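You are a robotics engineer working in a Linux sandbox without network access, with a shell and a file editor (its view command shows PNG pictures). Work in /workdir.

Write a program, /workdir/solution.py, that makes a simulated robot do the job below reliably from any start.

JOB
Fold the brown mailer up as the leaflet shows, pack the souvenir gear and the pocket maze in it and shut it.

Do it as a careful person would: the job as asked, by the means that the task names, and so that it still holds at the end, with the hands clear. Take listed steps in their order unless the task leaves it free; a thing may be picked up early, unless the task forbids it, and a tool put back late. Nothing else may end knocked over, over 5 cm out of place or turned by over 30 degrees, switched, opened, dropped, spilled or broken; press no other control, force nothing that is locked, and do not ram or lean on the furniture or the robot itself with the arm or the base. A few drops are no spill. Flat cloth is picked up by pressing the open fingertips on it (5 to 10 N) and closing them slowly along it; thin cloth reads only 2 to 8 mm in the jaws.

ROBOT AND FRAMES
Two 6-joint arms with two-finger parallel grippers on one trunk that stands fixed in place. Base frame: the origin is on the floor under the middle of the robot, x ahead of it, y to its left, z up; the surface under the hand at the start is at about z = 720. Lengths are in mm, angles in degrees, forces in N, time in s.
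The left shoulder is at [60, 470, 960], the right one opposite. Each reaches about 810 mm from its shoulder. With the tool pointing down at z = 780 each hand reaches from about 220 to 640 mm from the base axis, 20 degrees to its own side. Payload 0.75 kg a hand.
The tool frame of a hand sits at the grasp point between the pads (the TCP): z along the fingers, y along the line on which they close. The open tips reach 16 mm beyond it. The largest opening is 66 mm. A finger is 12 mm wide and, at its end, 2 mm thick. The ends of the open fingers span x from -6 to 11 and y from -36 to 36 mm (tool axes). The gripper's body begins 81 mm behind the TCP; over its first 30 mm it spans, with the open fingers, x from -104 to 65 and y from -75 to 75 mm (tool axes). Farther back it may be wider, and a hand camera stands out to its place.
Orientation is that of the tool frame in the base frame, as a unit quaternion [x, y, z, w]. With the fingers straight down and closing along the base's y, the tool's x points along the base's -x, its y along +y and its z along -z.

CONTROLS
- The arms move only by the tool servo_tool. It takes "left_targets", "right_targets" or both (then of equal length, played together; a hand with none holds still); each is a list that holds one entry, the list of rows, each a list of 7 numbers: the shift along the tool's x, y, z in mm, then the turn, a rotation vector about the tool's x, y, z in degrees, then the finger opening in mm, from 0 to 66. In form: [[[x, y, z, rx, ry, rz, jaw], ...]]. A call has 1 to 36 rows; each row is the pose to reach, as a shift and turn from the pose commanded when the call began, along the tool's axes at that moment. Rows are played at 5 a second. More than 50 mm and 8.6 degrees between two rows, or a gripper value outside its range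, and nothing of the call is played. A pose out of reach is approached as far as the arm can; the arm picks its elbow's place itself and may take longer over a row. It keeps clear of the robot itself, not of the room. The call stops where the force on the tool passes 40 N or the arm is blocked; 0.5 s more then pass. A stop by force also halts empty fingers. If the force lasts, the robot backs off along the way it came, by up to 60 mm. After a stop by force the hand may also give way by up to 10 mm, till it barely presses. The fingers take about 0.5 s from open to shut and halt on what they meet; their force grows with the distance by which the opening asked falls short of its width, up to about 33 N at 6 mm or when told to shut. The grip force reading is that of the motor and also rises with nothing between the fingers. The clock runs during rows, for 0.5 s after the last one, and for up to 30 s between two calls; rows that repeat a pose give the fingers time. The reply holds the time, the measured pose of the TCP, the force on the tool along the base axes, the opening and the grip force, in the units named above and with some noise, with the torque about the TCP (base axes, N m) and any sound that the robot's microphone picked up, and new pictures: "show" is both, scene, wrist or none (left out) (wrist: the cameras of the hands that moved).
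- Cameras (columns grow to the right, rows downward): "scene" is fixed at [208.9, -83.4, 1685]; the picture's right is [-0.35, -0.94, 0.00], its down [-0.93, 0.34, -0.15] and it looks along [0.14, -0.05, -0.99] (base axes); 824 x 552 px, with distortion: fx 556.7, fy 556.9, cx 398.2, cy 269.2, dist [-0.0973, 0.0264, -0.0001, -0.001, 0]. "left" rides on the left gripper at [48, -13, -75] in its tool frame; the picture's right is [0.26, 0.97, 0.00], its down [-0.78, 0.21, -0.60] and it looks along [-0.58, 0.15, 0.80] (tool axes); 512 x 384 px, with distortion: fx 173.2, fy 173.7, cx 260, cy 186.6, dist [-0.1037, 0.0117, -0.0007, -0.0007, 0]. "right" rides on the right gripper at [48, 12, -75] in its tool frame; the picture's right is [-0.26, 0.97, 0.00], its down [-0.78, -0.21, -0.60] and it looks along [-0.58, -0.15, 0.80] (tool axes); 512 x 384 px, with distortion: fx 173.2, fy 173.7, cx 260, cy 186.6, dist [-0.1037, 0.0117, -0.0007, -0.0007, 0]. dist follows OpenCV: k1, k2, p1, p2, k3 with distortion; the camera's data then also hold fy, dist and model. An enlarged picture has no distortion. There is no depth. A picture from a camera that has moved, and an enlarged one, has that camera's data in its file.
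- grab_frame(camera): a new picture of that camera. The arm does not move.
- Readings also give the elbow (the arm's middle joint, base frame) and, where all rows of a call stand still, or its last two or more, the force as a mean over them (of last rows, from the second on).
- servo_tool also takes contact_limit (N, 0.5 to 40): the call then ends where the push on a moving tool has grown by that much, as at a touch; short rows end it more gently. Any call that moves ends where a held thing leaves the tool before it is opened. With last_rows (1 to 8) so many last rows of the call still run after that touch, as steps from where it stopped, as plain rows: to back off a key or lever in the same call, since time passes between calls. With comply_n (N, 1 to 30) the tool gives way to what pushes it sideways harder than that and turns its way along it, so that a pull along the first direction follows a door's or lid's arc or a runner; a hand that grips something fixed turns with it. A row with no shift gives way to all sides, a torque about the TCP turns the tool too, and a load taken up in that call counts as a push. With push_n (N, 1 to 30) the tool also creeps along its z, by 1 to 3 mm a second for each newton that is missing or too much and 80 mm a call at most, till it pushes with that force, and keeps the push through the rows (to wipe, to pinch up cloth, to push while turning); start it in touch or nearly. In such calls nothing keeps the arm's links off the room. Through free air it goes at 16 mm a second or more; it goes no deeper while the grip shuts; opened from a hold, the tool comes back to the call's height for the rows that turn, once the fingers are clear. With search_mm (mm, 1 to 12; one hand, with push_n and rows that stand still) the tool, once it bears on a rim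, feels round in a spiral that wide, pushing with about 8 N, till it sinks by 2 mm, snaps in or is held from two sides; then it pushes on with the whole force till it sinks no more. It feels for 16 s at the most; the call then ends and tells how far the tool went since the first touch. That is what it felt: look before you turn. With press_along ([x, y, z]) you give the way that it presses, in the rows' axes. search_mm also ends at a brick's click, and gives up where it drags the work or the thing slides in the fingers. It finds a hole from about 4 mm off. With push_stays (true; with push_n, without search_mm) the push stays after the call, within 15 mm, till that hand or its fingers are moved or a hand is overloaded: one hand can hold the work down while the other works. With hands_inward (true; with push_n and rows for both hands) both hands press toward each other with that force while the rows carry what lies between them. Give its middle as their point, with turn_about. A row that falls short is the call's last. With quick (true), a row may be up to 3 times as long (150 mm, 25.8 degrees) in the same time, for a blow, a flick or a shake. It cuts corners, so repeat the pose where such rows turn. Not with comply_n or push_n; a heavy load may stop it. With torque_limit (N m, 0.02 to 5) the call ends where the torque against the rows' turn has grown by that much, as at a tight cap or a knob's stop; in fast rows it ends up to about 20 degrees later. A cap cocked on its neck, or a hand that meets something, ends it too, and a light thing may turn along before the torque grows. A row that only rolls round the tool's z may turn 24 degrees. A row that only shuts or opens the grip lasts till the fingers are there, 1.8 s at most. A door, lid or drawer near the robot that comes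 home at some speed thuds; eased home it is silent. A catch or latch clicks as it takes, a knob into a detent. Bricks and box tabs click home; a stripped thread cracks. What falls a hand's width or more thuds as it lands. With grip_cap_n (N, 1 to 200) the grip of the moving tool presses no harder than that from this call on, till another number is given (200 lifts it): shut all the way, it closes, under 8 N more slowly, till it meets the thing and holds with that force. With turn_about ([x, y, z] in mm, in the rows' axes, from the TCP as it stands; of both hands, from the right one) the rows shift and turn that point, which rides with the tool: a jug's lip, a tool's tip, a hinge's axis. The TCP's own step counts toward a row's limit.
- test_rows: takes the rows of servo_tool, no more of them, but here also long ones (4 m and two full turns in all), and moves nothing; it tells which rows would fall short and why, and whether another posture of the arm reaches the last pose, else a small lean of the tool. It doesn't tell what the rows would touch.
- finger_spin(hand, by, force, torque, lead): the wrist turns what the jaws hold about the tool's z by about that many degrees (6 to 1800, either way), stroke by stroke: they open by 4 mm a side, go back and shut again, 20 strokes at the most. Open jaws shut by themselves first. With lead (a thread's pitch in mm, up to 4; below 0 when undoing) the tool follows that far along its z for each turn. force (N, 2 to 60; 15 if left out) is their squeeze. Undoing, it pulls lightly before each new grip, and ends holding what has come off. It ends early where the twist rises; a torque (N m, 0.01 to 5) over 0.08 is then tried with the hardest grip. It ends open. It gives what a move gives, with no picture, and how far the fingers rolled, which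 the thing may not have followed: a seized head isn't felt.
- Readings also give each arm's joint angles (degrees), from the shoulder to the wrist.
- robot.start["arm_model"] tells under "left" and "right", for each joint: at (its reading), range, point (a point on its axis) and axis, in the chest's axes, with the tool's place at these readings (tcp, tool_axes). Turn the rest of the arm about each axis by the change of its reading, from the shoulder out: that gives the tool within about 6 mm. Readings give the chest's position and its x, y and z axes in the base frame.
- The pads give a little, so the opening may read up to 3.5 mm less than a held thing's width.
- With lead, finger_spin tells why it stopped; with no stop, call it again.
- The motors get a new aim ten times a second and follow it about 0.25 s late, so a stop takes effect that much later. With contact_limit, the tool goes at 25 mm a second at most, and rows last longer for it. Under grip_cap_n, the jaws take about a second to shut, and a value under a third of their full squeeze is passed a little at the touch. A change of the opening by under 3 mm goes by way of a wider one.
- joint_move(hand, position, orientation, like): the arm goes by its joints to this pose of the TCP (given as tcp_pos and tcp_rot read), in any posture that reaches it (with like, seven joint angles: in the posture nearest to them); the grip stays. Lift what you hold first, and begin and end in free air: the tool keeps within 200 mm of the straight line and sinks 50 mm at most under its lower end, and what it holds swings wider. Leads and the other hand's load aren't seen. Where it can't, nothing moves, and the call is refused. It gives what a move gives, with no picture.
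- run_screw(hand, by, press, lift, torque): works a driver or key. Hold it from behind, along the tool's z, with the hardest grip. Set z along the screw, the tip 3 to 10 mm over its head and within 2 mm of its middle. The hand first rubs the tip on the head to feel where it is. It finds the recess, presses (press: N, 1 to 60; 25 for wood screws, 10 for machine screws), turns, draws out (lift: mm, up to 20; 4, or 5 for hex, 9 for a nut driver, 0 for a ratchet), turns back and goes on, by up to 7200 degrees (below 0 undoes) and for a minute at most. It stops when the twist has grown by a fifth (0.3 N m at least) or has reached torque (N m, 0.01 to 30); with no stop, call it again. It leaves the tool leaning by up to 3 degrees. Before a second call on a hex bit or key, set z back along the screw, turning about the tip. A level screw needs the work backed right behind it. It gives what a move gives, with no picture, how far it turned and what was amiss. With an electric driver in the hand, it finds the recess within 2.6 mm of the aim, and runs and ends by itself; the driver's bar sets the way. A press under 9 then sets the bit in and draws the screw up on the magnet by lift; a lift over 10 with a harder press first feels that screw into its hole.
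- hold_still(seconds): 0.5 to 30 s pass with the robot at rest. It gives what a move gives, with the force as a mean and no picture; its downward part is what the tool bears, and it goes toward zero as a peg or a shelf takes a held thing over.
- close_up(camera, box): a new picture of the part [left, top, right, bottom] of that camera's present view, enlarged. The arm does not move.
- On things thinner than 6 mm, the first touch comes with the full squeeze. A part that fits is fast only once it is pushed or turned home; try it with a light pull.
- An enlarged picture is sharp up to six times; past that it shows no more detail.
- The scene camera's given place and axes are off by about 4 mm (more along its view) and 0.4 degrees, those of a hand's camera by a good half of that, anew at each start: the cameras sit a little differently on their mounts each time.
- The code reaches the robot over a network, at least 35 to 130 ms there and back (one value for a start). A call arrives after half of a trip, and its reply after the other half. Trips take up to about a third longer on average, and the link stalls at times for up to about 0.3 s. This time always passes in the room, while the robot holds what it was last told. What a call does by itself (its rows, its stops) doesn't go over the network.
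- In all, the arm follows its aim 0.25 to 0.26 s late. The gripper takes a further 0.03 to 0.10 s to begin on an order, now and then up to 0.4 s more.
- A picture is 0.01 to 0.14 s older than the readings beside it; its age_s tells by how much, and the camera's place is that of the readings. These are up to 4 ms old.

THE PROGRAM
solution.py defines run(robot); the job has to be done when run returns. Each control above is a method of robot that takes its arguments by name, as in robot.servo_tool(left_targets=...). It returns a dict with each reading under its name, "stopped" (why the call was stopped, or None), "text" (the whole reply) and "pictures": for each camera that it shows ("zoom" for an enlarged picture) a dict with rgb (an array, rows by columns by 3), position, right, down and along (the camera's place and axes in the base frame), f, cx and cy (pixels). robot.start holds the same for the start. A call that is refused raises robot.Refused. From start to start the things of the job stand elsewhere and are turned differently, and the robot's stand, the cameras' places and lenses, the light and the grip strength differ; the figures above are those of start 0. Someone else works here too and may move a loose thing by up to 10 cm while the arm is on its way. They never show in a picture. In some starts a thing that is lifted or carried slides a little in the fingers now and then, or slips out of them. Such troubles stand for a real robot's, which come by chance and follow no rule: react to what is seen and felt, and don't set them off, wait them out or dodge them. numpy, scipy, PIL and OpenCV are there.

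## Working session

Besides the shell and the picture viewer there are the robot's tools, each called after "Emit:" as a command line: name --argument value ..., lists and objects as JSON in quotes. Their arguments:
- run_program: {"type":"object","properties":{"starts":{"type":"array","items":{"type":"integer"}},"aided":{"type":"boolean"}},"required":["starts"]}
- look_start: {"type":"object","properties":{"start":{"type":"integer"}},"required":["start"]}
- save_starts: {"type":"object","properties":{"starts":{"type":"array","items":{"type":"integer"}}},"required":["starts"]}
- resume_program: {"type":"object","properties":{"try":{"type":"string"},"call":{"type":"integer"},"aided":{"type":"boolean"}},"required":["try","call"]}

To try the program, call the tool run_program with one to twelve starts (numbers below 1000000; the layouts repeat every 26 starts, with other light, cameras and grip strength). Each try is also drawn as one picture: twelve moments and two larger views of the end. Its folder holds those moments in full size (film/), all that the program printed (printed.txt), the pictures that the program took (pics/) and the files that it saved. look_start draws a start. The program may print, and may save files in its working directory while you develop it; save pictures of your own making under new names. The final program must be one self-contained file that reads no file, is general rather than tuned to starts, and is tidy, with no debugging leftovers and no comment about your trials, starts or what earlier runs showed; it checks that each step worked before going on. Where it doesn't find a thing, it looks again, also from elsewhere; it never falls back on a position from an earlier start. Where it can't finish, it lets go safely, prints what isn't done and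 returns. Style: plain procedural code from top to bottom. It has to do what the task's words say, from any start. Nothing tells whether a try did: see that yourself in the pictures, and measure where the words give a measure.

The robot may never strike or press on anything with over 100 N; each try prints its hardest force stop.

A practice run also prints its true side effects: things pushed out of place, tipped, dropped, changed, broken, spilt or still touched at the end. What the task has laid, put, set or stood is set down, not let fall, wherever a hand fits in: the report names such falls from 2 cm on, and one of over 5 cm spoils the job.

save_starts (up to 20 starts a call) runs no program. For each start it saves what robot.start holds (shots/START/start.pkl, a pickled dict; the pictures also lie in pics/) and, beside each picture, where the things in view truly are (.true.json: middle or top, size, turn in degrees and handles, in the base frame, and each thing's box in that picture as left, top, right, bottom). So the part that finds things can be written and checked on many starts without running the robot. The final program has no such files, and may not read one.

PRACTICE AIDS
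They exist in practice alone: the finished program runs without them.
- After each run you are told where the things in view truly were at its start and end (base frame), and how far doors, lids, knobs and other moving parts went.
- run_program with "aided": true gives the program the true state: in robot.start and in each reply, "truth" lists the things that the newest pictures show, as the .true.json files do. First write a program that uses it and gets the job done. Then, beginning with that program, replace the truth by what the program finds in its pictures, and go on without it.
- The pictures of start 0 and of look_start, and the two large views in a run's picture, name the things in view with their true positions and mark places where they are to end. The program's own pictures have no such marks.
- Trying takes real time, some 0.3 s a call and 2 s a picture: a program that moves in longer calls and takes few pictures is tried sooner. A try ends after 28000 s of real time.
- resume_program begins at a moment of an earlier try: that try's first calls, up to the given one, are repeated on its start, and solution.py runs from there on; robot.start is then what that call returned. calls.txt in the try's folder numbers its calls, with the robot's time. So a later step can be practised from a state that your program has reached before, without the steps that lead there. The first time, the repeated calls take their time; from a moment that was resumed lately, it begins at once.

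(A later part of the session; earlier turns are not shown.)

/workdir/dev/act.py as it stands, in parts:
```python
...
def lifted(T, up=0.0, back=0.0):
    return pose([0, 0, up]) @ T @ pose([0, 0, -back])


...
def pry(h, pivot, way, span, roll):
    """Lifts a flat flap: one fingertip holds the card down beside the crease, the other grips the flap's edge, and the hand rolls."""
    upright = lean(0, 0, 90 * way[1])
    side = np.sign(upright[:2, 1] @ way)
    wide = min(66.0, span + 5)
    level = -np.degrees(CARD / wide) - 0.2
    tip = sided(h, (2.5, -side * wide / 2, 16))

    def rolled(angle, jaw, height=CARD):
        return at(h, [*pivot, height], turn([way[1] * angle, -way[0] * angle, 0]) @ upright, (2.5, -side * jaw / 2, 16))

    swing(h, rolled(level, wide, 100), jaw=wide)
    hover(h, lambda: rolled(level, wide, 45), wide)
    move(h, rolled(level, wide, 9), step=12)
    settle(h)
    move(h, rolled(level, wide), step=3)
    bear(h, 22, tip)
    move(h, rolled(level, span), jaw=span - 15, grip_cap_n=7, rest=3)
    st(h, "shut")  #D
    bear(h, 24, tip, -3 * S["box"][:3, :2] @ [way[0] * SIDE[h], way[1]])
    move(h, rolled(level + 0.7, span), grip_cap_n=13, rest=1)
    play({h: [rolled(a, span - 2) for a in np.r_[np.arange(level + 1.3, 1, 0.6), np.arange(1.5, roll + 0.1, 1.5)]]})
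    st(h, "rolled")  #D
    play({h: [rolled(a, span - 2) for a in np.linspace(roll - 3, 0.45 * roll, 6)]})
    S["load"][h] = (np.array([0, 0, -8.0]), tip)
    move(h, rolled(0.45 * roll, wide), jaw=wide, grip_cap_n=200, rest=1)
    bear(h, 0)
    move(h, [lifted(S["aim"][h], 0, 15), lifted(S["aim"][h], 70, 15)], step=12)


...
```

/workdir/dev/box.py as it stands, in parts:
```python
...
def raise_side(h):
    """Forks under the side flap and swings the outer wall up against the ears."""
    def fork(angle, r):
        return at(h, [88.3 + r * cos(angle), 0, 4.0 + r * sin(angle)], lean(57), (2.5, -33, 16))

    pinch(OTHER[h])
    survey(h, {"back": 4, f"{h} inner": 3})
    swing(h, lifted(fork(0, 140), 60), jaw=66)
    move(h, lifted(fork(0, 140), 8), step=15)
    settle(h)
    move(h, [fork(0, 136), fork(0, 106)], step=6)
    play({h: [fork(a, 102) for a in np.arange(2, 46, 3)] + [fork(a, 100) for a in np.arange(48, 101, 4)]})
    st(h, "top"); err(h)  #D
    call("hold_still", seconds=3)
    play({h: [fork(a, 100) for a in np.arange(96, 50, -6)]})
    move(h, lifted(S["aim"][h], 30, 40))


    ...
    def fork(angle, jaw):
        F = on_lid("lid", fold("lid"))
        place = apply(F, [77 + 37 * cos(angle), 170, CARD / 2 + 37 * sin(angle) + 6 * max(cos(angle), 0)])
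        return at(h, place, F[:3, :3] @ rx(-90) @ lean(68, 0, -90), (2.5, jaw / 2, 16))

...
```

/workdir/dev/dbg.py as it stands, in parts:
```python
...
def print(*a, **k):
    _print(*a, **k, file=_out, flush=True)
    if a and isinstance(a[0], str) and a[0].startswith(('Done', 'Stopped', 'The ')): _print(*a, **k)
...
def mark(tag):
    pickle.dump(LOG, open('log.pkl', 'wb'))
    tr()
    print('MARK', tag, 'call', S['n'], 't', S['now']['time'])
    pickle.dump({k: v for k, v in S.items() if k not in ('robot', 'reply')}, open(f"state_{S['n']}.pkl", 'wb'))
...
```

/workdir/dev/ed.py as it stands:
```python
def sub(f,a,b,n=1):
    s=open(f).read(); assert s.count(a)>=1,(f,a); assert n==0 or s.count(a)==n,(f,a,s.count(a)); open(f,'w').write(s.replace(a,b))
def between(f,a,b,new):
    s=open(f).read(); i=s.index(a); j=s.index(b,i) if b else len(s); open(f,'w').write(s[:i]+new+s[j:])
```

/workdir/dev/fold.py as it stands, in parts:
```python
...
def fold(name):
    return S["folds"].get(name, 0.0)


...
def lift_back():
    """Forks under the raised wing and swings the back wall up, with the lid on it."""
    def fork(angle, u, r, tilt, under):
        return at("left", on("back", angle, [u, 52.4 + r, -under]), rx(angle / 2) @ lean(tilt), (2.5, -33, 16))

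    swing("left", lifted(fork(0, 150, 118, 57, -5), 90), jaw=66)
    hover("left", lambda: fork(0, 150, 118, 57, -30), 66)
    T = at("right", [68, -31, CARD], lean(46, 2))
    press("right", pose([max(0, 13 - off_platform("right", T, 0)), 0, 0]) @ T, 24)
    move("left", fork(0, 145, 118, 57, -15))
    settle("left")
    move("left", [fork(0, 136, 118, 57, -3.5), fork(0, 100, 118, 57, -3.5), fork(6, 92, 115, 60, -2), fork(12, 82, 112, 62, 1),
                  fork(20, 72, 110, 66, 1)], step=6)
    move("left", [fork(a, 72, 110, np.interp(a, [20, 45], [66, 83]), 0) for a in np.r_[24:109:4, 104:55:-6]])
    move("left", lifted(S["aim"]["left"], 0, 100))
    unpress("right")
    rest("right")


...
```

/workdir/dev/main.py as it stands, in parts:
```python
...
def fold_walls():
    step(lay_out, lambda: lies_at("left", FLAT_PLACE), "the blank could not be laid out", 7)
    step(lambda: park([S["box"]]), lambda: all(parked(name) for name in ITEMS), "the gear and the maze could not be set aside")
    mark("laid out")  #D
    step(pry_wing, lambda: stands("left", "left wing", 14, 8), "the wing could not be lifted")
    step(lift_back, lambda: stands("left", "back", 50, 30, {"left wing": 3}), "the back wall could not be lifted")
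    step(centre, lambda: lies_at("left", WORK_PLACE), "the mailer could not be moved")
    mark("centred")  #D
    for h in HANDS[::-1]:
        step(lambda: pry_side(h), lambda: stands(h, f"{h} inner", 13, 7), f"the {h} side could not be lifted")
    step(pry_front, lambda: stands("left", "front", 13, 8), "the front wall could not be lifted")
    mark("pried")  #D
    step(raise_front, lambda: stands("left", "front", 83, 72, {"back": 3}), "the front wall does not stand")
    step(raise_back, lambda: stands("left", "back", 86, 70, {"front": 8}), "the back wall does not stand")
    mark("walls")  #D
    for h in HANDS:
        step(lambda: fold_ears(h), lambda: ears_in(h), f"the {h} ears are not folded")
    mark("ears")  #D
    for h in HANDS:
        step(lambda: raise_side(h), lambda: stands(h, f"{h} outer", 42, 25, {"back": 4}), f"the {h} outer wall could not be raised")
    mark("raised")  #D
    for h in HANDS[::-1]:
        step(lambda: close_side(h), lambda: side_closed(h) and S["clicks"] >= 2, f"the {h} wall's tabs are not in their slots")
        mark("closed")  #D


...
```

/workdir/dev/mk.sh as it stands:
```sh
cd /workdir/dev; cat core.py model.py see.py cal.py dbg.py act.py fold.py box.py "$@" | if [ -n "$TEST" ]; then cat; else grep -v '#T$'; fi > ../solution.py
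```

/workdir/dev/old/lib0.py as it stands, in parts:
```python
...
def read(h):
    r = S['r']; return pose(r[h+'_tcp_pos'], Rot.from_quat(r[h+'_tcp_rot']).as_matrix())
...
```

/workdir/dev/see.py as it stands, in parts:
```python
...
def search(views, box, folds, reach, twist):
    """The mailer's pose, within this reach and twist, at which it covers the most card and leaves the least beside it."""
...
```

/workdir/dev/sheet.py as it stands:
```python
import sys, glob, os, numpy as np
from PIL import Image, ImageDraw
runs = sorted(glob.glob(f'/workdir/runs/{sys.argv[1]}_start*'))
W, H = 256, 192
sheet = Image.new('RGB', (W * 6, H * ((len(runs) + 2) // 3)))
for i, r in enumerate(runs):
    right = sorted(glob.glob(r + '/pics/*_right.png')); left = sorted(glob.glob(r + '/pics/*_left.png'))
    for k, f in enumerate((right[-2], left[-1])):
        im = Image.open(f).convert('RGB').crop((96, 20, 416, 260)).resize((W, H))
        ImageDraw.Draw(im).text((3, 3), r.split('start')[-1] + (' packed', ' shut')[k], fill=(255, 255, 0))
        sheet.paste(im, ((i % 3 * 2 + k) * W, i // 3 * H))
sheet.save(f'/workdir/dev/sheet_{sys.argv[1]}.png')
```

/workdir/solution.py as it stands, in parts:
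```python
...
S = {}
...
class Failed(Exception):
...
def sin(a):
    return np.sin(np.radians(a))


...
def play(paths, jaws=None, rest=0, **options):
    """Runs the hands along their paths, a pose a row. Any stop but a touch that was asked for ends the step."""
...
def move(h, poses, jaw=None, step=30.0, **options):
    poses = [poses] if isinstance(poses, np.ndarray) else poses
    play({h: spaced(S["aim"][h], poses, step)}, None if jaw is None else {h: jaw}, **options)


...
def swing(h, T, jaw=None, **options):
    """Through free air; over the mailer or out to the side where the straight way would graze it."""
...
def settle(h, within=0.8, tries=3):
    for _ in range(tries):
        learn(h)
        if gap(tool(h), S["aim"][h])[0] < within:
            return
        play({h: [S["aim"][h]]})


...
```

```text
truly, at the start (base frame, mm): brown mailer middle [289.0, 23.0, 721.0], turned -113.0 degrees; souvenir gear middle [323.0, -282.0, 728.0], turned 63.0 degrees; brown mailer inside top [293.0, 21.0, 723.0], turned -113.0 degrees; pocket maze middle [437.0, -141.0, 731.0], turned 165.0 degrees; brown mailer back wall middle [365.0, -9.0, 721.0], turned to -0.0 degrees (shut 90.0, open 0.0); brown mailer left back ear middle [405.0, 91.0, 721.0], turned to 0.0 degrees (shut 90.0, open 0.0); brown mailer left outer wall middle [334.0, 132.0, 721.0], turned to -0.0 degrees (shut 90.0, open 0.0); brown mailer lid middle [439.0, -40.0, 721.0], turned to -0.0 degrees (shut 90.0, open 0.0); brown mailer left wall top middle [347.0, 162.0, 721.0], turned to -0.0 degrees (shut 90.0, open 0.0); brown mailer left lid wing middle [477.0, 51.0, 721.0], turned to 0.0 degrees (shut 90.0, open 0.0); brown mailer front wall middle [214.0, 54.0, 721.0], turned to -0.0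 degrees (shut 90.0, open 0.0); brown mailer left front ear middle [256.0, 153.0, 721.0], turned to -0.0 degrees (shut 90.0, open 0.0); brown mailer left inner wall middle [359.0, 192.0, 721.0], turned to -0.0 degrees (shut 90.0, open 0.0); brown mailer right back ear middle [322.0, -108.0, 721.0], turned to 0.0 degrees (shut 90.0, open 0.0); brown mailer right outer wall middle [244.0, -86.0, 721.0], turned to 0.0 degrees (shut 90.0, open 0.0); brown mailer right lid wing middle [402.0, -131.0, 721.0], turned to -0.0 degrees (shut 90.0, open 0.0)
truly, at the end (base frame, mm): brown mailer left wall top middle [331.0, 122.0, 781.0], turned to 83.3 degrees (shut 90.0, open 0.0); brown mailer left outer wall middle [330.0, 125.0, 751.0], turned to 89.6 degrees (shut 90.0, open 0.0); brown mailer left inner wall middle [331.0, 118.0, 752.0], turned to 95.9 degrees (shut 90.0, open 0.0); brown mailer left lid wing middle [333.0, 112.0, 757.0], turned to 93.7 degrees (shut 90.0, open 0.0); purple plug middle [400.0, 468.0, 728.0], turned -90.0 degrees; brown mailer right wall top middle [351.0, -48.0, 780.0], turned to 94.9 degrees (shut 90.0, open 0.0); brown mailer lid middle [341.0, 37.0, 778.0], turned to 91.3 degrees (shut 90.0, open 0.0); brown mailer right outer wall middle [352.0, -51.0, 751.0], turned to 89.6 degrees (shut 90.0, open 0.0); brown mailer right inner wall middle [351.0, -44.0, 751.0], turned to 85.0 degrees (shut 90.0, open 0.0); brown mailer back wall middle [392.0, 43.0, 751.0], turned to 91.3 degrees (shut 90.0, open 0.0); brown mailer right lid wing middle [351.0, -38.0, 757.0], turned to 92.9 degrees (shut 90.0, open 0.0); brown mailer tuck flap middle [291.0, 31.0, 750.0], turned to 88.3 degrees (shut 90.0, open 0.0); brown mailer front wall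 middle [288.0, 31.0, 751.0], turned to 89.1 degrees (shut 90.0, open 0.0)
truly, parts that move: brown mailer back wall turns from 90 (shut) to 0 (open) degrees: -0 at the start, -0.2 to 143.7 on the way, 91.3 at the end; brown mailer left back ear turns from 90 (shut) to 0 (open) degrees: 0 at the start, -17.9 to 137.3 on the way, 89.5 at the end; brown mailer left outer wall turns from 90 (shut) to 0 (open) degrees: -0 at the start, -0.2 to 90.5 on the way, 89.6 at the end; brown mailer lid turns from 90 (shut) to 0 (open) degrees: -0 at the start, -2.7 to 91.4 on the way, 91.3 at the end; brown mailer left wall top turns from 90 (shut) to 0 (open) degrees: -0 at the start, -0 to 94.4 on the way, 83.3 at the end; brown mailer left lid wing turns from 90 (shut) to 0 (open) degrees: 0 at the start, 0 to 159.5 on the way, 93.7 at the end; brown mailer front wall turns from 90 (shut) to 0 (open) degrees: -0 at the start, -0 to 142.6 on the way, 89.1 at the end; brown mailer left front ear turns from 90 (shut) to 0 (open) degrees: -0 at the start, -17 to 143.8 on the way, 89.5 at the end
The step broke off: stopped in row 7 (right hand): the force on the tool passed its limit at 40 N (the readings are from after the stop); the commanded pose is now the measured one
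Done.
```

```bash
cd /workdir; python dev/sheet.py 082; for s in 125 130 131 135; do echo == $s; n=$(grep -n -i "stop" runs/082_start$s/calls.txt | cut -d: -f1 | tr '\n' ' '); grep -i stop runs/082_start$s/calls.txt | cut -c1-150; grep joint_move runs/082_start$s/calls.txt | awk '{printf "%s:%s ", $1,$2}'; echo; done; echo == 128;  grep joint_move runs/082_start128/calls.txt | awk '{printf "%s:%s ", $1,$2}'; echo; grep hold_still runs/082_start128/calls.txt | awk '{printf "%s:%s ", $1,$2}'
```

```text
== 125
1:2.0 2:3.8 30:60.1 32:62.2 37:68.6 42:75.0 46:86.0 63:113.0 67:123.9 82:147.6 97:172.3 110:193.0 141:256.0 160:289.8 164:299.6 185:335.5 216:385.1 217:385.9 222:396.2 245:445.7 263:510.5 311:644.0 338:698.5 397:829.5 433:903.1 571:1226.3 586:1254.9 
== 130
1:2.5 2:3.9 30:59.1 32:61.0 38:68.6 55:96.7 59:107.2 87:151.8 91:163.3 108:187.1 144:255.4 163:287.4 167:296.9 188:331.9 241:423.5 259:486.8 307:617.7 323:642.6 324:643.4 329:650.5 334:660.1 338:671.7 362:725.3 422:851.7 458:923.0 597:1241.2 612:1268.2 
== 131
1:1.6 2:4.2 30:59.6 32:61.6 52:89.3 70:117.5 86:142.9 90:150.0 104:171.8 121:196.8 127:207.9 144:231.5 181:301.9 200:334.1 204:343.6 225:378.9 252:420.8 253:421.6 258:432.5 283:482.4 301:546.0 349:677.0 373:727.6 442:871.1 478:943.3 620:1262.2 635:1289.3 
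== 135
1:2.2 2:3.7 30:58.3 32:60.2 38:74.1 55:100.6 59:111.8 63:118.3 94:164.8 125:228.6 144:260.9 148:270.7 169:307.8 224:405.4 242:469.7 290:604.5 317:659.8 333:685.5 334:686.4 339:694.5 344:704.6 348:714.7 408:849.5 444:924.1 584:1250.2 599:1277.7 
== 128
1:1.5 2:3.5 30:61.3 32:63.3 68:112.7 72:120.6 89:146.2 126:215.3 145:247.0 149:256.6 170:291.1 227:387.1 245:450.8 293:582.1 320:635.4 379:761.5 415:832.2 556:1151.3 571:1178.9 
221:375.9 239:438.1 257:481.5 263:502.6 279:546.9 285:568.0 310:616.7 336:668.7 346:691.6 354:715.8 394:791.9 485:967.8 502:1016.1 528:1083.6 550:1140.0 563:1165.5 
```

View /workdir/dev/sheet_082.png

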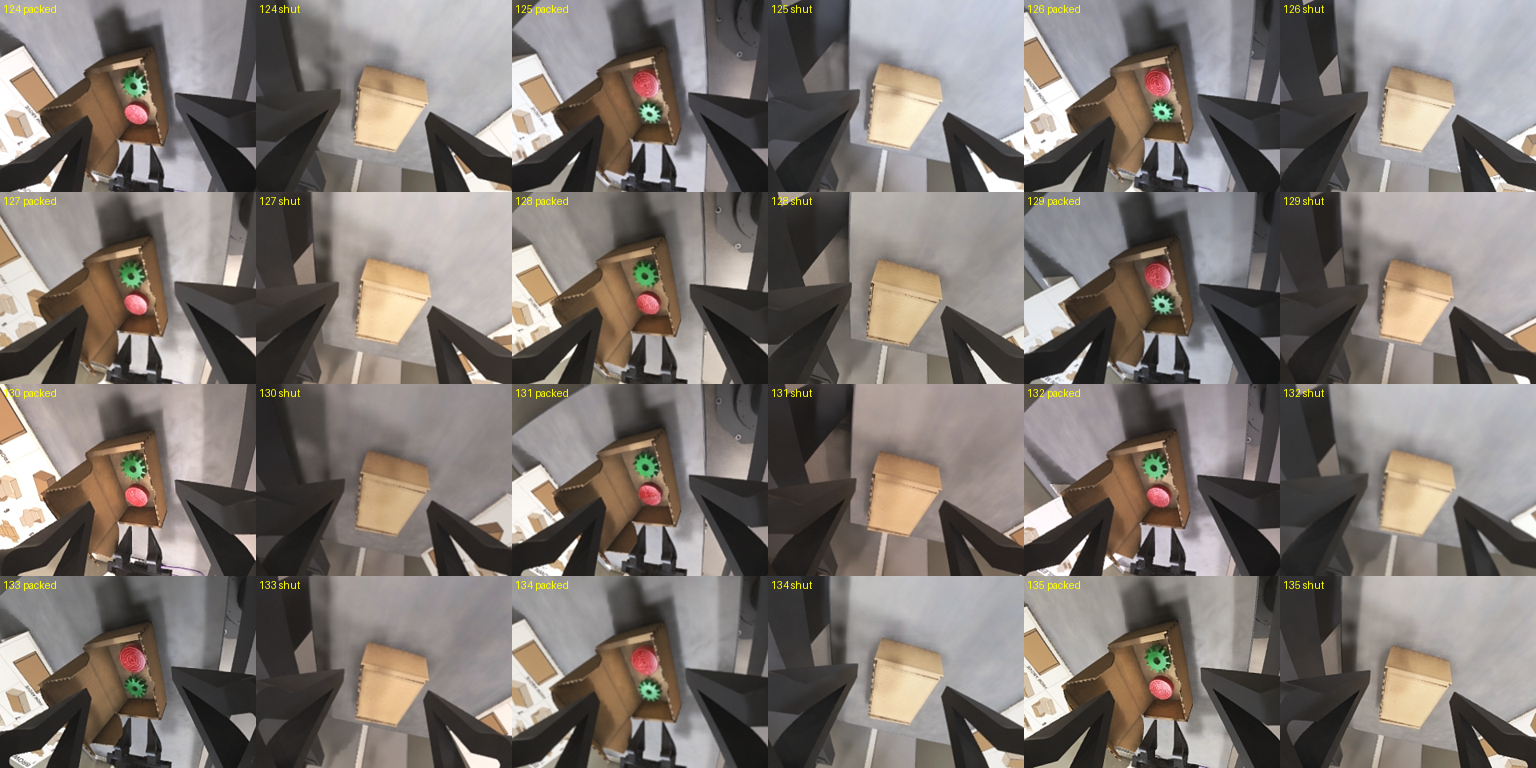

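```bash
cd /workdir; f(){ echo "== $1"; awk -v a=$2 -v b=$3 '$1>=a-1 && $1<=b {if (t) printf "%s:%.1f:%s ", $1,$2-t,substr($4,1,3); t=$2}' runs/082_start$1/calls.txt; echo; }; f 125 200 226; f 131 234 260; f 128 184 205; f 130 305 352; f 135 315 362; f 128 291 340; ls runs/082_start130/film runs/082_start135/film | tr '\n' ' '
```

```text
== 125
200:4.1:ser 201:0.1:gra 202:2.2:ser 203:1.2:ser 204:0.1:gra 205:1.6:ser 206:0.8:ser 207:0.8:ser 208:1.3:ser 209:0.8:ser 210:1.5:ser 211:0.8:ser 212:1.0:ser 213:6.0:ser 214:1.8:ser 215:0.9:ser 216:0.8:joi 217:0.8:joi 218:0.9:ser 219:1.6:ser 220:1.9:ser 221:5.0:ser 222:0.9:joi 223:1.0:ser 224:1.7:ser 225:5.5:ser 226:0.1:gra 
== 131
234:1.0:ser 235:6.5:ser 236:1.8:ser 237:1.0:ser 238:0.7:ser 239:2.3:ser 240:3.8:ser 241:0.1:gra 242:2.1:ser 243:1.2:ser 244:0.0:gra 245:1.5:ser 246:1.2:ser 247:0.8:ser 248:1.3:ser 249:0.9:ser 250:0.9:ser 251:5.3:ser 252:0.8:joi 253:0.8:joi 254:0.7:ser 255:1.8:ser 256:2.0:ser 257:5.6:ser 258:0.8:joi 259:0.9:ser 260:1.6:ser 
== 128
184:0.9:ser 185:2.2:ser 186:3.7:ser 187:0.2:gra 188:2.1:ser 189:1.1:ser 190:0.1:gra 191:1.4:ser 192:1.0:ser 193:1.0:ser 194:0.9:ser 195:1.4:ser 196:0.8:ser 197:1.9:ser 198:0.7:ser 199:1.0:ser 200:5.8:ser 201:1.8:ser 202:0.9:ser 203:1.0:ser 204:2.4:ser 205:2.1:ser 
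== 130
305:0.0:gra 306:2.6:ser 307:0.8:joi 308:1.2:ser 309:0.0:gra 310:1.7:ser 311:1.6:ser 312:1.8:ser 313:0.7:ser 314:1.7:ser 315:5.4:ser 316:0.1:gra 317:3.8:ser 318:1.4:ser 319:0.8:ser 320:0.9:ser 321:1.0:ser 322:2.0:ser 323:0.8:joi 324:0.8:joi 325:0.7:ser 326:1.6:ser 327:1.6:ser 328:2.5:ser 329:0.7:joi 330:1.0:ser 331:1.8:ser 332:1.8:ser 333:4.2:ser 334:0.8:joi 335:5.4:ser 336:0.0:gra 337:5.4:ser 338:0.8:joi 339:4.4:ser 340:0.0:gra 341:1.6:ser 342:1.5:ser 343:2.0:ser 344:0.8:ser 345:1.3:ser 346:5.3:ser 347:0.1:gra 348:3.9:ser 349:1.4:ser 350:1.9:ser 351:6.8:ser 352:3.6:hol 
== 135
315:2.0:ser 316:4.6:ser 317:0.9:joi 318:1.2:ser 319:0.2:gra 320:1.7:ser 321:1.6:ser 322:1.9:ser 323:0.8:ser 324:1.2:ser 325:4.5:ser 326:0.1:gra 327:5.1:ser 328:1.4:ser 329:0.9:ser 330:1.0:ser 331:1.0:ser 332:2.2:ser 333:0.9:joi 334:0.9:joi 335:0.8:ser 336:1.7:ser 337:1.6:ser 338:3.1:ser 339:0.9:joi 340:1.0:ser 341:1.8:ser 342:1.8:ser 343:4.7:ser 344:0.8:joi 345:4.7:ser 346:0.1:gra 347:4.4:ser 348:0.9:joi 349:5.8:ser 350:0.1:gra 351:1.8:ser 352:1.6:ser 353:1.9:ser 354:0.8:ser 355:1.2:ser 356:4.6:ser 357:0.2:gra 358:5.1:ser 359:1.5:ser 360:1.0:ser 361:1.1:ser 362:1.2:ser 
== 128
291:0.1:gra 292:2.5:ser 293:0.8:joi 294:1.1:ser 295:0.1:gra 296:1.7:ser 297:1.5:ser 298:1.8:ser 299:0.9:ser 300:1.6:ser 301:5.4:ser 302:0.0:gra 303:4.3:ser 304:1.4:ser 305:0.7:ser 306:1.0:ser 307:0.8:ser 308:2.1:ser 309:6.6:ser 310:3.6:hol 311:2.5:ser 312:1.2:ser 313:4.0:ser 314:0.1:gra 315:1.1:ser 316:1.8:ser 317:0.9:ser 318:2.0:ser 319:4.2:ser 320:0.9:joi 321:0.9:ser 322:0.1:gra 323:1.7:ser 324:1.5:ser 325:1.8:ser 326:0.8:ser 327:1.2:ser 328:4.5:ser 329:0.1:gra 330:5.1:ser 331:1.3:ser 332:0.8:ser 333:1.0:ser 334:2.1:ser 335:6.8:ser 336:3.6:hol 337:2.5:ser 338:1.2:ser 339:5.2:ser 340:0.1:gra 
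runs/082_start130/film: 00_0s.png 01_54s.png 02_80s.png 03_132s.png 04_191s.png 05_299s.png 06_425s.png 07_632s.png 08_743s.png 09_922s.png 10_1082s.png 11_1272s.png  runs/082_start135/film: 00_0s.png 01_58s.png 02_85s.png 03_133s.png 04_212s.png 05_294s.png 06_457s.png 07_601s.png 08_752s.png 09_929s.png 10_1091s.png 11_1281s.png 
```

```bash
cd /workdir; python - <<'E'
import glob,re,numpy as np
rows=[]
for f in sorted(glob.glob('runs/07[3-9]_start*/dbg.txt')):
    L=open(f).read().splitlines(); on=False
    for i,l in enumerate(L):
        if l.startswith('MARK ears'): on=True
        if l.startswith('MARK raised'): on=False
        m=re.search(r'fit (left|right).* ([lr])i=([-\d.]+)',l)
        if on and m:
            t=re.search(r' %siw=([-\d.]+)'%m.group(2),L[i+1]); w=re.search(r' %swt=([-\d.]+)'%m.group(2),L[i+1]); o=re.search(r' %sow=([-\d.]+)'%m.group(2),L[i+1])
            tilt=re.search(r'\] [-\d.]+ (\d+)',L[i+1])
            if t: rows.append((m.group(2)=='r',float(m.group(3)),float(t.group(1)),float(w.group(1)) if w else 0,float(o.group(1)) if o else 0, int(tilt.group(1)) if tilt else -1))
r=np.array(rows); np.set_printoptions(precision=1,suppress=True)
for s in (0,1):
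    q=r[r[:,0]==s]; print('lr'[s],len(q),'est',np.percentile(q[:,1],[0,10,50,90,100]),'true',np.percentile(q[:,2],[0,10,50,90,100]),'err',np.percentile(q[:,1]-q[:,2]-q[:,3],[0,10,50,90,100]),'top',q[:,3].max(),'outer',q[:,4].min(),q[:,4].max(),'tilt',q[:,5].max())
F=[]
for f in sorted(glob.glob('runs/07[3-9]_start*/dbg.txt')):
    v=[np.array(m.split(),float) for m in re.findall(r'^rolled j[\d.]+ g[\d.]+ F\[([^\]]+)\]',open(f).read(),re.M)]
    if len(v)==4: F.append(v)
F=np.array(F); print(F.mean(0)); print(np.percentile(np.linalg.norm(F,axis=2),[0,50,90,100],axis=0))
E
```

```text
Traceback (most recent call last):
  File "<stdin>", line 15, in <module>
IndexError: index -1 is out of bounds for axis 0 with size 0
```

```bash
cd /workdir; sed -n '/^MARK ears/,/^MARK raised/p' runs/079_start107/dbg.txt | cut -c1-200; grep -h "^rolled" runs/079_start107/dbg.txt | cut -c1-150
```

```text
MARK ears call 293 t 600.1
  fit right 0.96 [375.9  34.6] -91.3 moved [0.2 0.5] f=72.8 b=74.8
survey TRUTH [374.0, 31.0, 722.0] -91.0 0 bw=74.2 fw=74.7 liw=14.8 llw=15.2 rbe=77.6 rfe=83.3 riw=14.7
pinched j2.2 g32.9 F[-2.4  2.7  5.6] TRUTH [373.0, 31.0, 721.0] -91.0 0 bw=74.2 fw=76.4 lbe=79.0 lfe=80.1 rbe=77.6 rfe=83.3 riw=14.7
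  fit left 0.91 [374.5  34.2] -91.7 moved [ 0.3 -1.4] b=74.3 li=15.4
survey TRUTH [373.0, 32.0, 722.0] -91.0 0 bw=74.2 fw=90.9 lbe=79.0 lfe=80.1 llw=15.2 rbe=77.6 rfe=83.3 riw=14.7
top j65.7 g0.1 F[-5.1 -3.8  3.2] TRUTH [374.0, 32.0, 722.0] -91.0 0 bw=74.2 fw=90.3 lbe=88.0 lfe=89.2 liw=26.3 llw=15.2 low=85.7 lwt=8.2 rbe=77.6 rfe=83.3 riw=14.6
 l tip [-54.3  -0.5 131. ] err [-1.3 -0.5  0.8] rot [-0.2  0.1  0.4] F [-5.1 -3.8  3.2] w 65.7 0.1
  fit left 0.84 0.69 [375.   35.2] -91.6 moved [-0.9  0.4] lo=45.5 b=74.1
survey TRUTH [374.0, 33.0, 721.0] -91.0 0 bw=74.2 fw=90.6 lbe=79.0 lfe=86.4 liw=15.6 llw=15.1 low=49.6 rbe=77.6 rfe=83.3 riw=14.6
  fit left 0.94 [373.1  37.5] -91.1 moved [-2.3 -1.9] f=82.0 b=74.4
survey TRUTH [371.0, 35.0, 721.0] -91.0 0 bw=74.3 fw=83.1 lbe=79.0 lfe=80.2 liw=15.6 llw=15.1 low=45.4 rbe=77.6 rfe=83.3 riw=14.6
pinched j1.8 g33.2 F[2.6 1.  5.9] TRUTH [370.0, 35.0, 722.0] -91.0 0 bw=74.3 fw=81.0 lbe=79.0 lfe=80.2 liw=15.6 llw=15.1 low=45.4 rbe=77.6 rfe=83.3
  fit right 0.97 [370.9  37.3] -90.5 moved [ 0.2 -2.2] b=74.3 ri=15.3
survey TRUTH [370.0, 35.0, 722.0] -91.0 0 bw=74.3 fw=90.0 lbe=79.0 lfe=85.5 liw=15.6 llw=15.1 low=43.4 rbe=77.5 rfe=83.3
top j66.0 g0.0 F[ 6.  -5.2  3.3] TRUTH [371.0, 34.0, 722.0] -91.0 0 bw=74.3 fw=90.0 lbe=79.0 lfe=85.5 liw=15.5 llw=15.1 low=43.4 rbe=88.6 rfe=83.3 riw=24.8 row=87.4 rwt=7.6
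 r tip [ 53.4  -1.5 130.2] err [ 0.4 -1.5  0. ] rot [0.  0.1 0.4] F [ 6.  -5.2  3.3] w 66.0 0.0
  fit right 0.93 0.94 [372.1  37.1] -90.5 moved [0.3 1.2] ro=48.1 b=74.2
survey TRUTH [371.0, 34.0, 722.0] -91.0 0 bw=74.3 fw=90.0 lbe=79.0 lfe=85.5 liw=15.5 llw=15.1 low=43.4 rbe=77.6 rfe=85.9 riw=15.6 row=50.2
 TRUTH None None None 
MARK raised call 343 t 702.8
rolled j47.2 g13.2 F[-12.9  -9.9  26.1] TRUTH [303.0, 109.0, 722.0] -87.0 0 llw=36.9
rolled j59.3 g11.8 F[ 8.9 -4.7 23.3] TRUTH [368.0, 29.0, 722.0] -90.0 0 bw=41.4 riw=36.4 rwt=3.7
rolled j59.1 g10.6 F[-6.7 -4.2 23.5] TRUTH [367.0, 32.0, 722.0] -90.0 0 bw=41.4 liw=36.2 llw=15.1 lwt=4.0 riw=15.1
rolled j56.1 g11.0 F[-6.4 -6.9 25.3] TRUTH [367.0, 31.0, 721.0] -90.0 0 bw=41.4 fw=35.5 liw=15.0 llw=15.1
```

```bash
cd /workdir; python - <<'E'
import glob,re,numpy as np
np.set_printoptions(precision=1,suppress=True)
rows=[]
for f in sorted(glob.glob('runs/07[3-9]_start*/dbg.txt')):
    s=open(f).read()
    if 'MARK raised' not in s: continue
    before=s[s.index('MARK pried'):s.index('MARK ears')]; mid=s[s.index('MARK ears'):s.index('MARK raised')]
    for k in 'lr':
        t=re.findall(r' %siw=([-\d.]+)'%k,before); e=re.search(r' %si=([-\d.]+)'%k,mid)
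        if t and e: rows.append((k=='r',float(e.group(1)),float(t[-1])))
r=np.array(rows)
for s in (0,1):
    q=r[r[:,0]==s]; P=[0,10,50,90,100]; print('lr'[s],len(q),'est',np.percentile(q[:,1],P),'true',np.percentile(q[:,2],P),'err',np.percentile(q[:,1]-q[:,2],P))
F=[]
for f in sorted(glob.glob('runs/07[3-9]_start*/dbg.txt')):
    v=[np.array(m.split(),float) for m in re.findall(r'^rolled j[\d.]+ g[\d.]+ F\[([^\]]+)\]',open(f).read(),re.M)]
    if len(v)==4: F.append(v)
F=np.array(F); print(len(F), F.mean(0)); print(np.percentile(np.linalg.norm(F,axis=2),[0,50,90,100],axis=0))
E
```

```text
l 43 est [12.7 14.2 15.3 15.9 16.7] true [12.5 14.  14.9 15.5 15.8] err [-0.4 -0.1  0.4  1.   1.3]
r 43 est [13.4 13.9 15.1 15.7 16. ] true [13.4 14.  14.6 15.2 15.8] err [-1.2 -0.3  0.5  1.   1. ]
30 [[-12.   -9.9  24.1]
 [  9.7  -6.1  24.1]
 [ -7.5  -5.3  24.1]
 [ -8.6  -9.7  25. ]]
[[25.2 21.8 23.5 25.3]
 [28.8 26.9 25.5 28.1]
 [30.6 28.3 27.6 30.4]
 [32.  29.4 29.4 31.1]]
```

```bash
cd /workdir; cat runs/078_start109/printed.txt; grep joint_move runs/078_start109/calls.txt | awk '{printf "%s:%s ", $1,$2}'; echo; grep hold_still runs/078_start109/calls.txt | awk '{printf "%s:%s ", $1,$2}'; echo; for f in runs/07[3-9]_start*/dbg.txt; do awk -v f=$f '/^MARK/{m=$2} /^stopped.*40 N/{print f, m, substr($0,1,50), "| after:", substr(p,1,60)} {p=$0}' $f; done; grep -h -B1 -A0 "survey.*llw" runs/07[5-9]_start*/dbg.txt | grep -o " lw=[0-9.]*$" | sort -t= -k2 -n | sed -n '1,4p;$p' | tr '\n' ' '
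```

```text
The step broke off: stopped in row 7 (right hand): the force on the tool passed its limit at 40 N (the readings are from after the stop); the commanded pose is now the measured one
Done.
1:2.6 2:3.9 30:68.2 32:70.0 38:84.2 55:110.0 59:122.3 90:170.6 127:238.8 146:271.0 150:280.8 171:315.8 228:413.0 246:460.1 294:596.0 321:651.0 337:676.4 338:677.2 343:684.8 348:694.4 352:705.5 410:837.1 445:907.9 586:1234.7 601:1264.3 
222:401.8 240:447.7 258:491.6 264:513.0 280:558.6 286:580.0 311:631.6 368:743.7 378:767.6 386:792.1 425:868.5 515:1045.1 532:1094.6 558:1164.5 580:1223.3 593:1249.7 
runs/073_start13/dbg.txt raised stopped: 422 stopped in row 13 (right hand): the f | after:  r tip [ 92.6 -30.2  51.7] err [-8.5 -1.5  6.4] rot [0.6 1.2
runs/073_start13/dbg.txt raised stopped: 467 stopped in row 13 (right hand): the f | after:  r tip [ 93.8 -29.5  51.9] err [-7.4 -0.8  6.6] rot [0.6 0.9
runs/073_start13/dbg.txt raised stopped: 512 stopped in row 13 (right hand): the f | after:  r tip [ 92.8 -29.8  51.3] err [-8.3 -1.1  6. ] rot [0.5 1. 
runs/073_start3/dbg.txt centred stopped: 189 stopped in row 25 (left hand): the fo | after: shut j61.9 g7.4 F[-5.4 -3.2 20.6] TRUTH [369.0, 31.0, 721.0]
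runs/075_start13/dbg.txt centred stopped: 221 stopped in row 26 (left hand): the fo | after: shut j61.6 g4.9 F[-3.2 -2.7 22.4] TRUTH [374.0, 36.0, 721.0]
runs/075_start2/dbg.txt centred stopped: 226 stopped in row 25 (left hand): the fo | after: shut j60.2 g4.9 F[-3.9 -3.2 26.8] TRUTH [369.0, 36.0, 722.0]
runs/075_start27/dbg.txt raised stopped: 440 stopped in row 8 (right hand): the fo | after:  r tip [98.8 -7.  13.8] err [12.8  9.   2.8] rot [ 0.3 -1.9 
runs/075_start27/dbg.txt raised stopped: 494 stopped in row 4 (right hand): the fo | after:  r tip [99.3 -8.8 15.9] err [13.3  7.2  4.9] rot [ 0.1 -2.  
runs/075_start27/dbg.txt raised stopped: 548 stopped in row 8 (right hand): the fo | after:  r tip [99.  -8.5 16. ] err [13.   7.5  5. ] rot [ 0.1 -1.9 
runs/075_start27/dbg.txt raised stopped: 602 stopped in row 8 (right hand): the fo | after:  r tip [100.2  -7.   15. ] err [14.2  9.   4. ] rot [ 0.2 -2
runs/075_start35/dbg.txt laid stopped: 147 stopped in row 10 (left hand): the fo | after: press r tip [ 65.9 -30.9   2.5] err [-2.1  0.1  0.1] rot [-0
runs/077_start11/dbg.txt centred stopped: 198 stopped in row 21 (left hand): the fo | after: shut j61.7 g3.9 F[-0.3 -0.6 21.6] TRUTH [370.0, 31.0, 722.0]
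runs/077_start16/dbg.txt ears stopped: 357 stopped in row 7 (right hand): the fo | after: survey TRUTH [372.0, 38.0, 721.0] -92.0 0 bw=74.2 fw=90.1 lb
 lw=3.0  lw=9.6  lw=10.1  lw=10.5  lw=16.2 
```

```bash
cd /workdir; mkdir -p dev_bak8; cp dev/{head,core,model,see,cal,dbg,act,fold,box,main}.py dev_bak8/; cp solution.py dev_bak8/final_v2.py; cmp solution.py runs/082_start124/solution.py && echo same; cd dev; python - <<'E'
from ed import *
sub('box.py','''    swing(h, lifted(fork(0, 140), 60), jaw=66)
    move(h, lifted(fork(0, 140), 8), step=15)
    settle(h)
    move(h, [fork(0, 136), fork(0, 106)], step=6)
''','''    mid_gap = max(0, 26 * sin(fold(f"{h} inner")) - 3)
    swing(h, lifted(fork(0, 140), 60), jaw=66)
    move(h, lifted(fork(0, 140), mid_gap + 8), step=15)
    settle(h)
    move(h, [lifted(fork(0, r), mid_gap) for r in (136, 106)], step=6)
''')
sub('fold.py','''    move("left", [fork(0, 136, 118, 57, -3.5), fork(0, 100, 118, 57, -3.5), fork(6, 92, 115, 60, -2), fork(12, 82, 112, 62, 1),
''','''    mid_gap = max(3.5, 1 + 21 * sin(fold("left wing")))
    move("left", [fork(0, 136, 118, 57, -mid_gap), fork(0, 100, 118, 57, -mid_gap), fork(6, 92, 115, 60, -2), fork(12, 82, 112, 62, 1),
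''')
sub('act.py','''np.arange(1.5, roll + 0.1, 1.5)]]})
''','''np.arange(1.5, 19, 1.5)]]})
    S["load"][h] = (0.8 * S["load"][h][0], tip)
    play({h: [rolled(a, span - 2) for a in np.arange(19.5, roll + 0.1, 1.5)]})
''')
sub('main.py','''    mark("raised")  #D
''','''    mark("raised")  #D
    raise Failed("test end")  #T
''')
E
TEST=1 sh mk.sh main.py; cd ..; python -c "import ast;ast.parse(open('solution.py').read())"
```

```text
same
```

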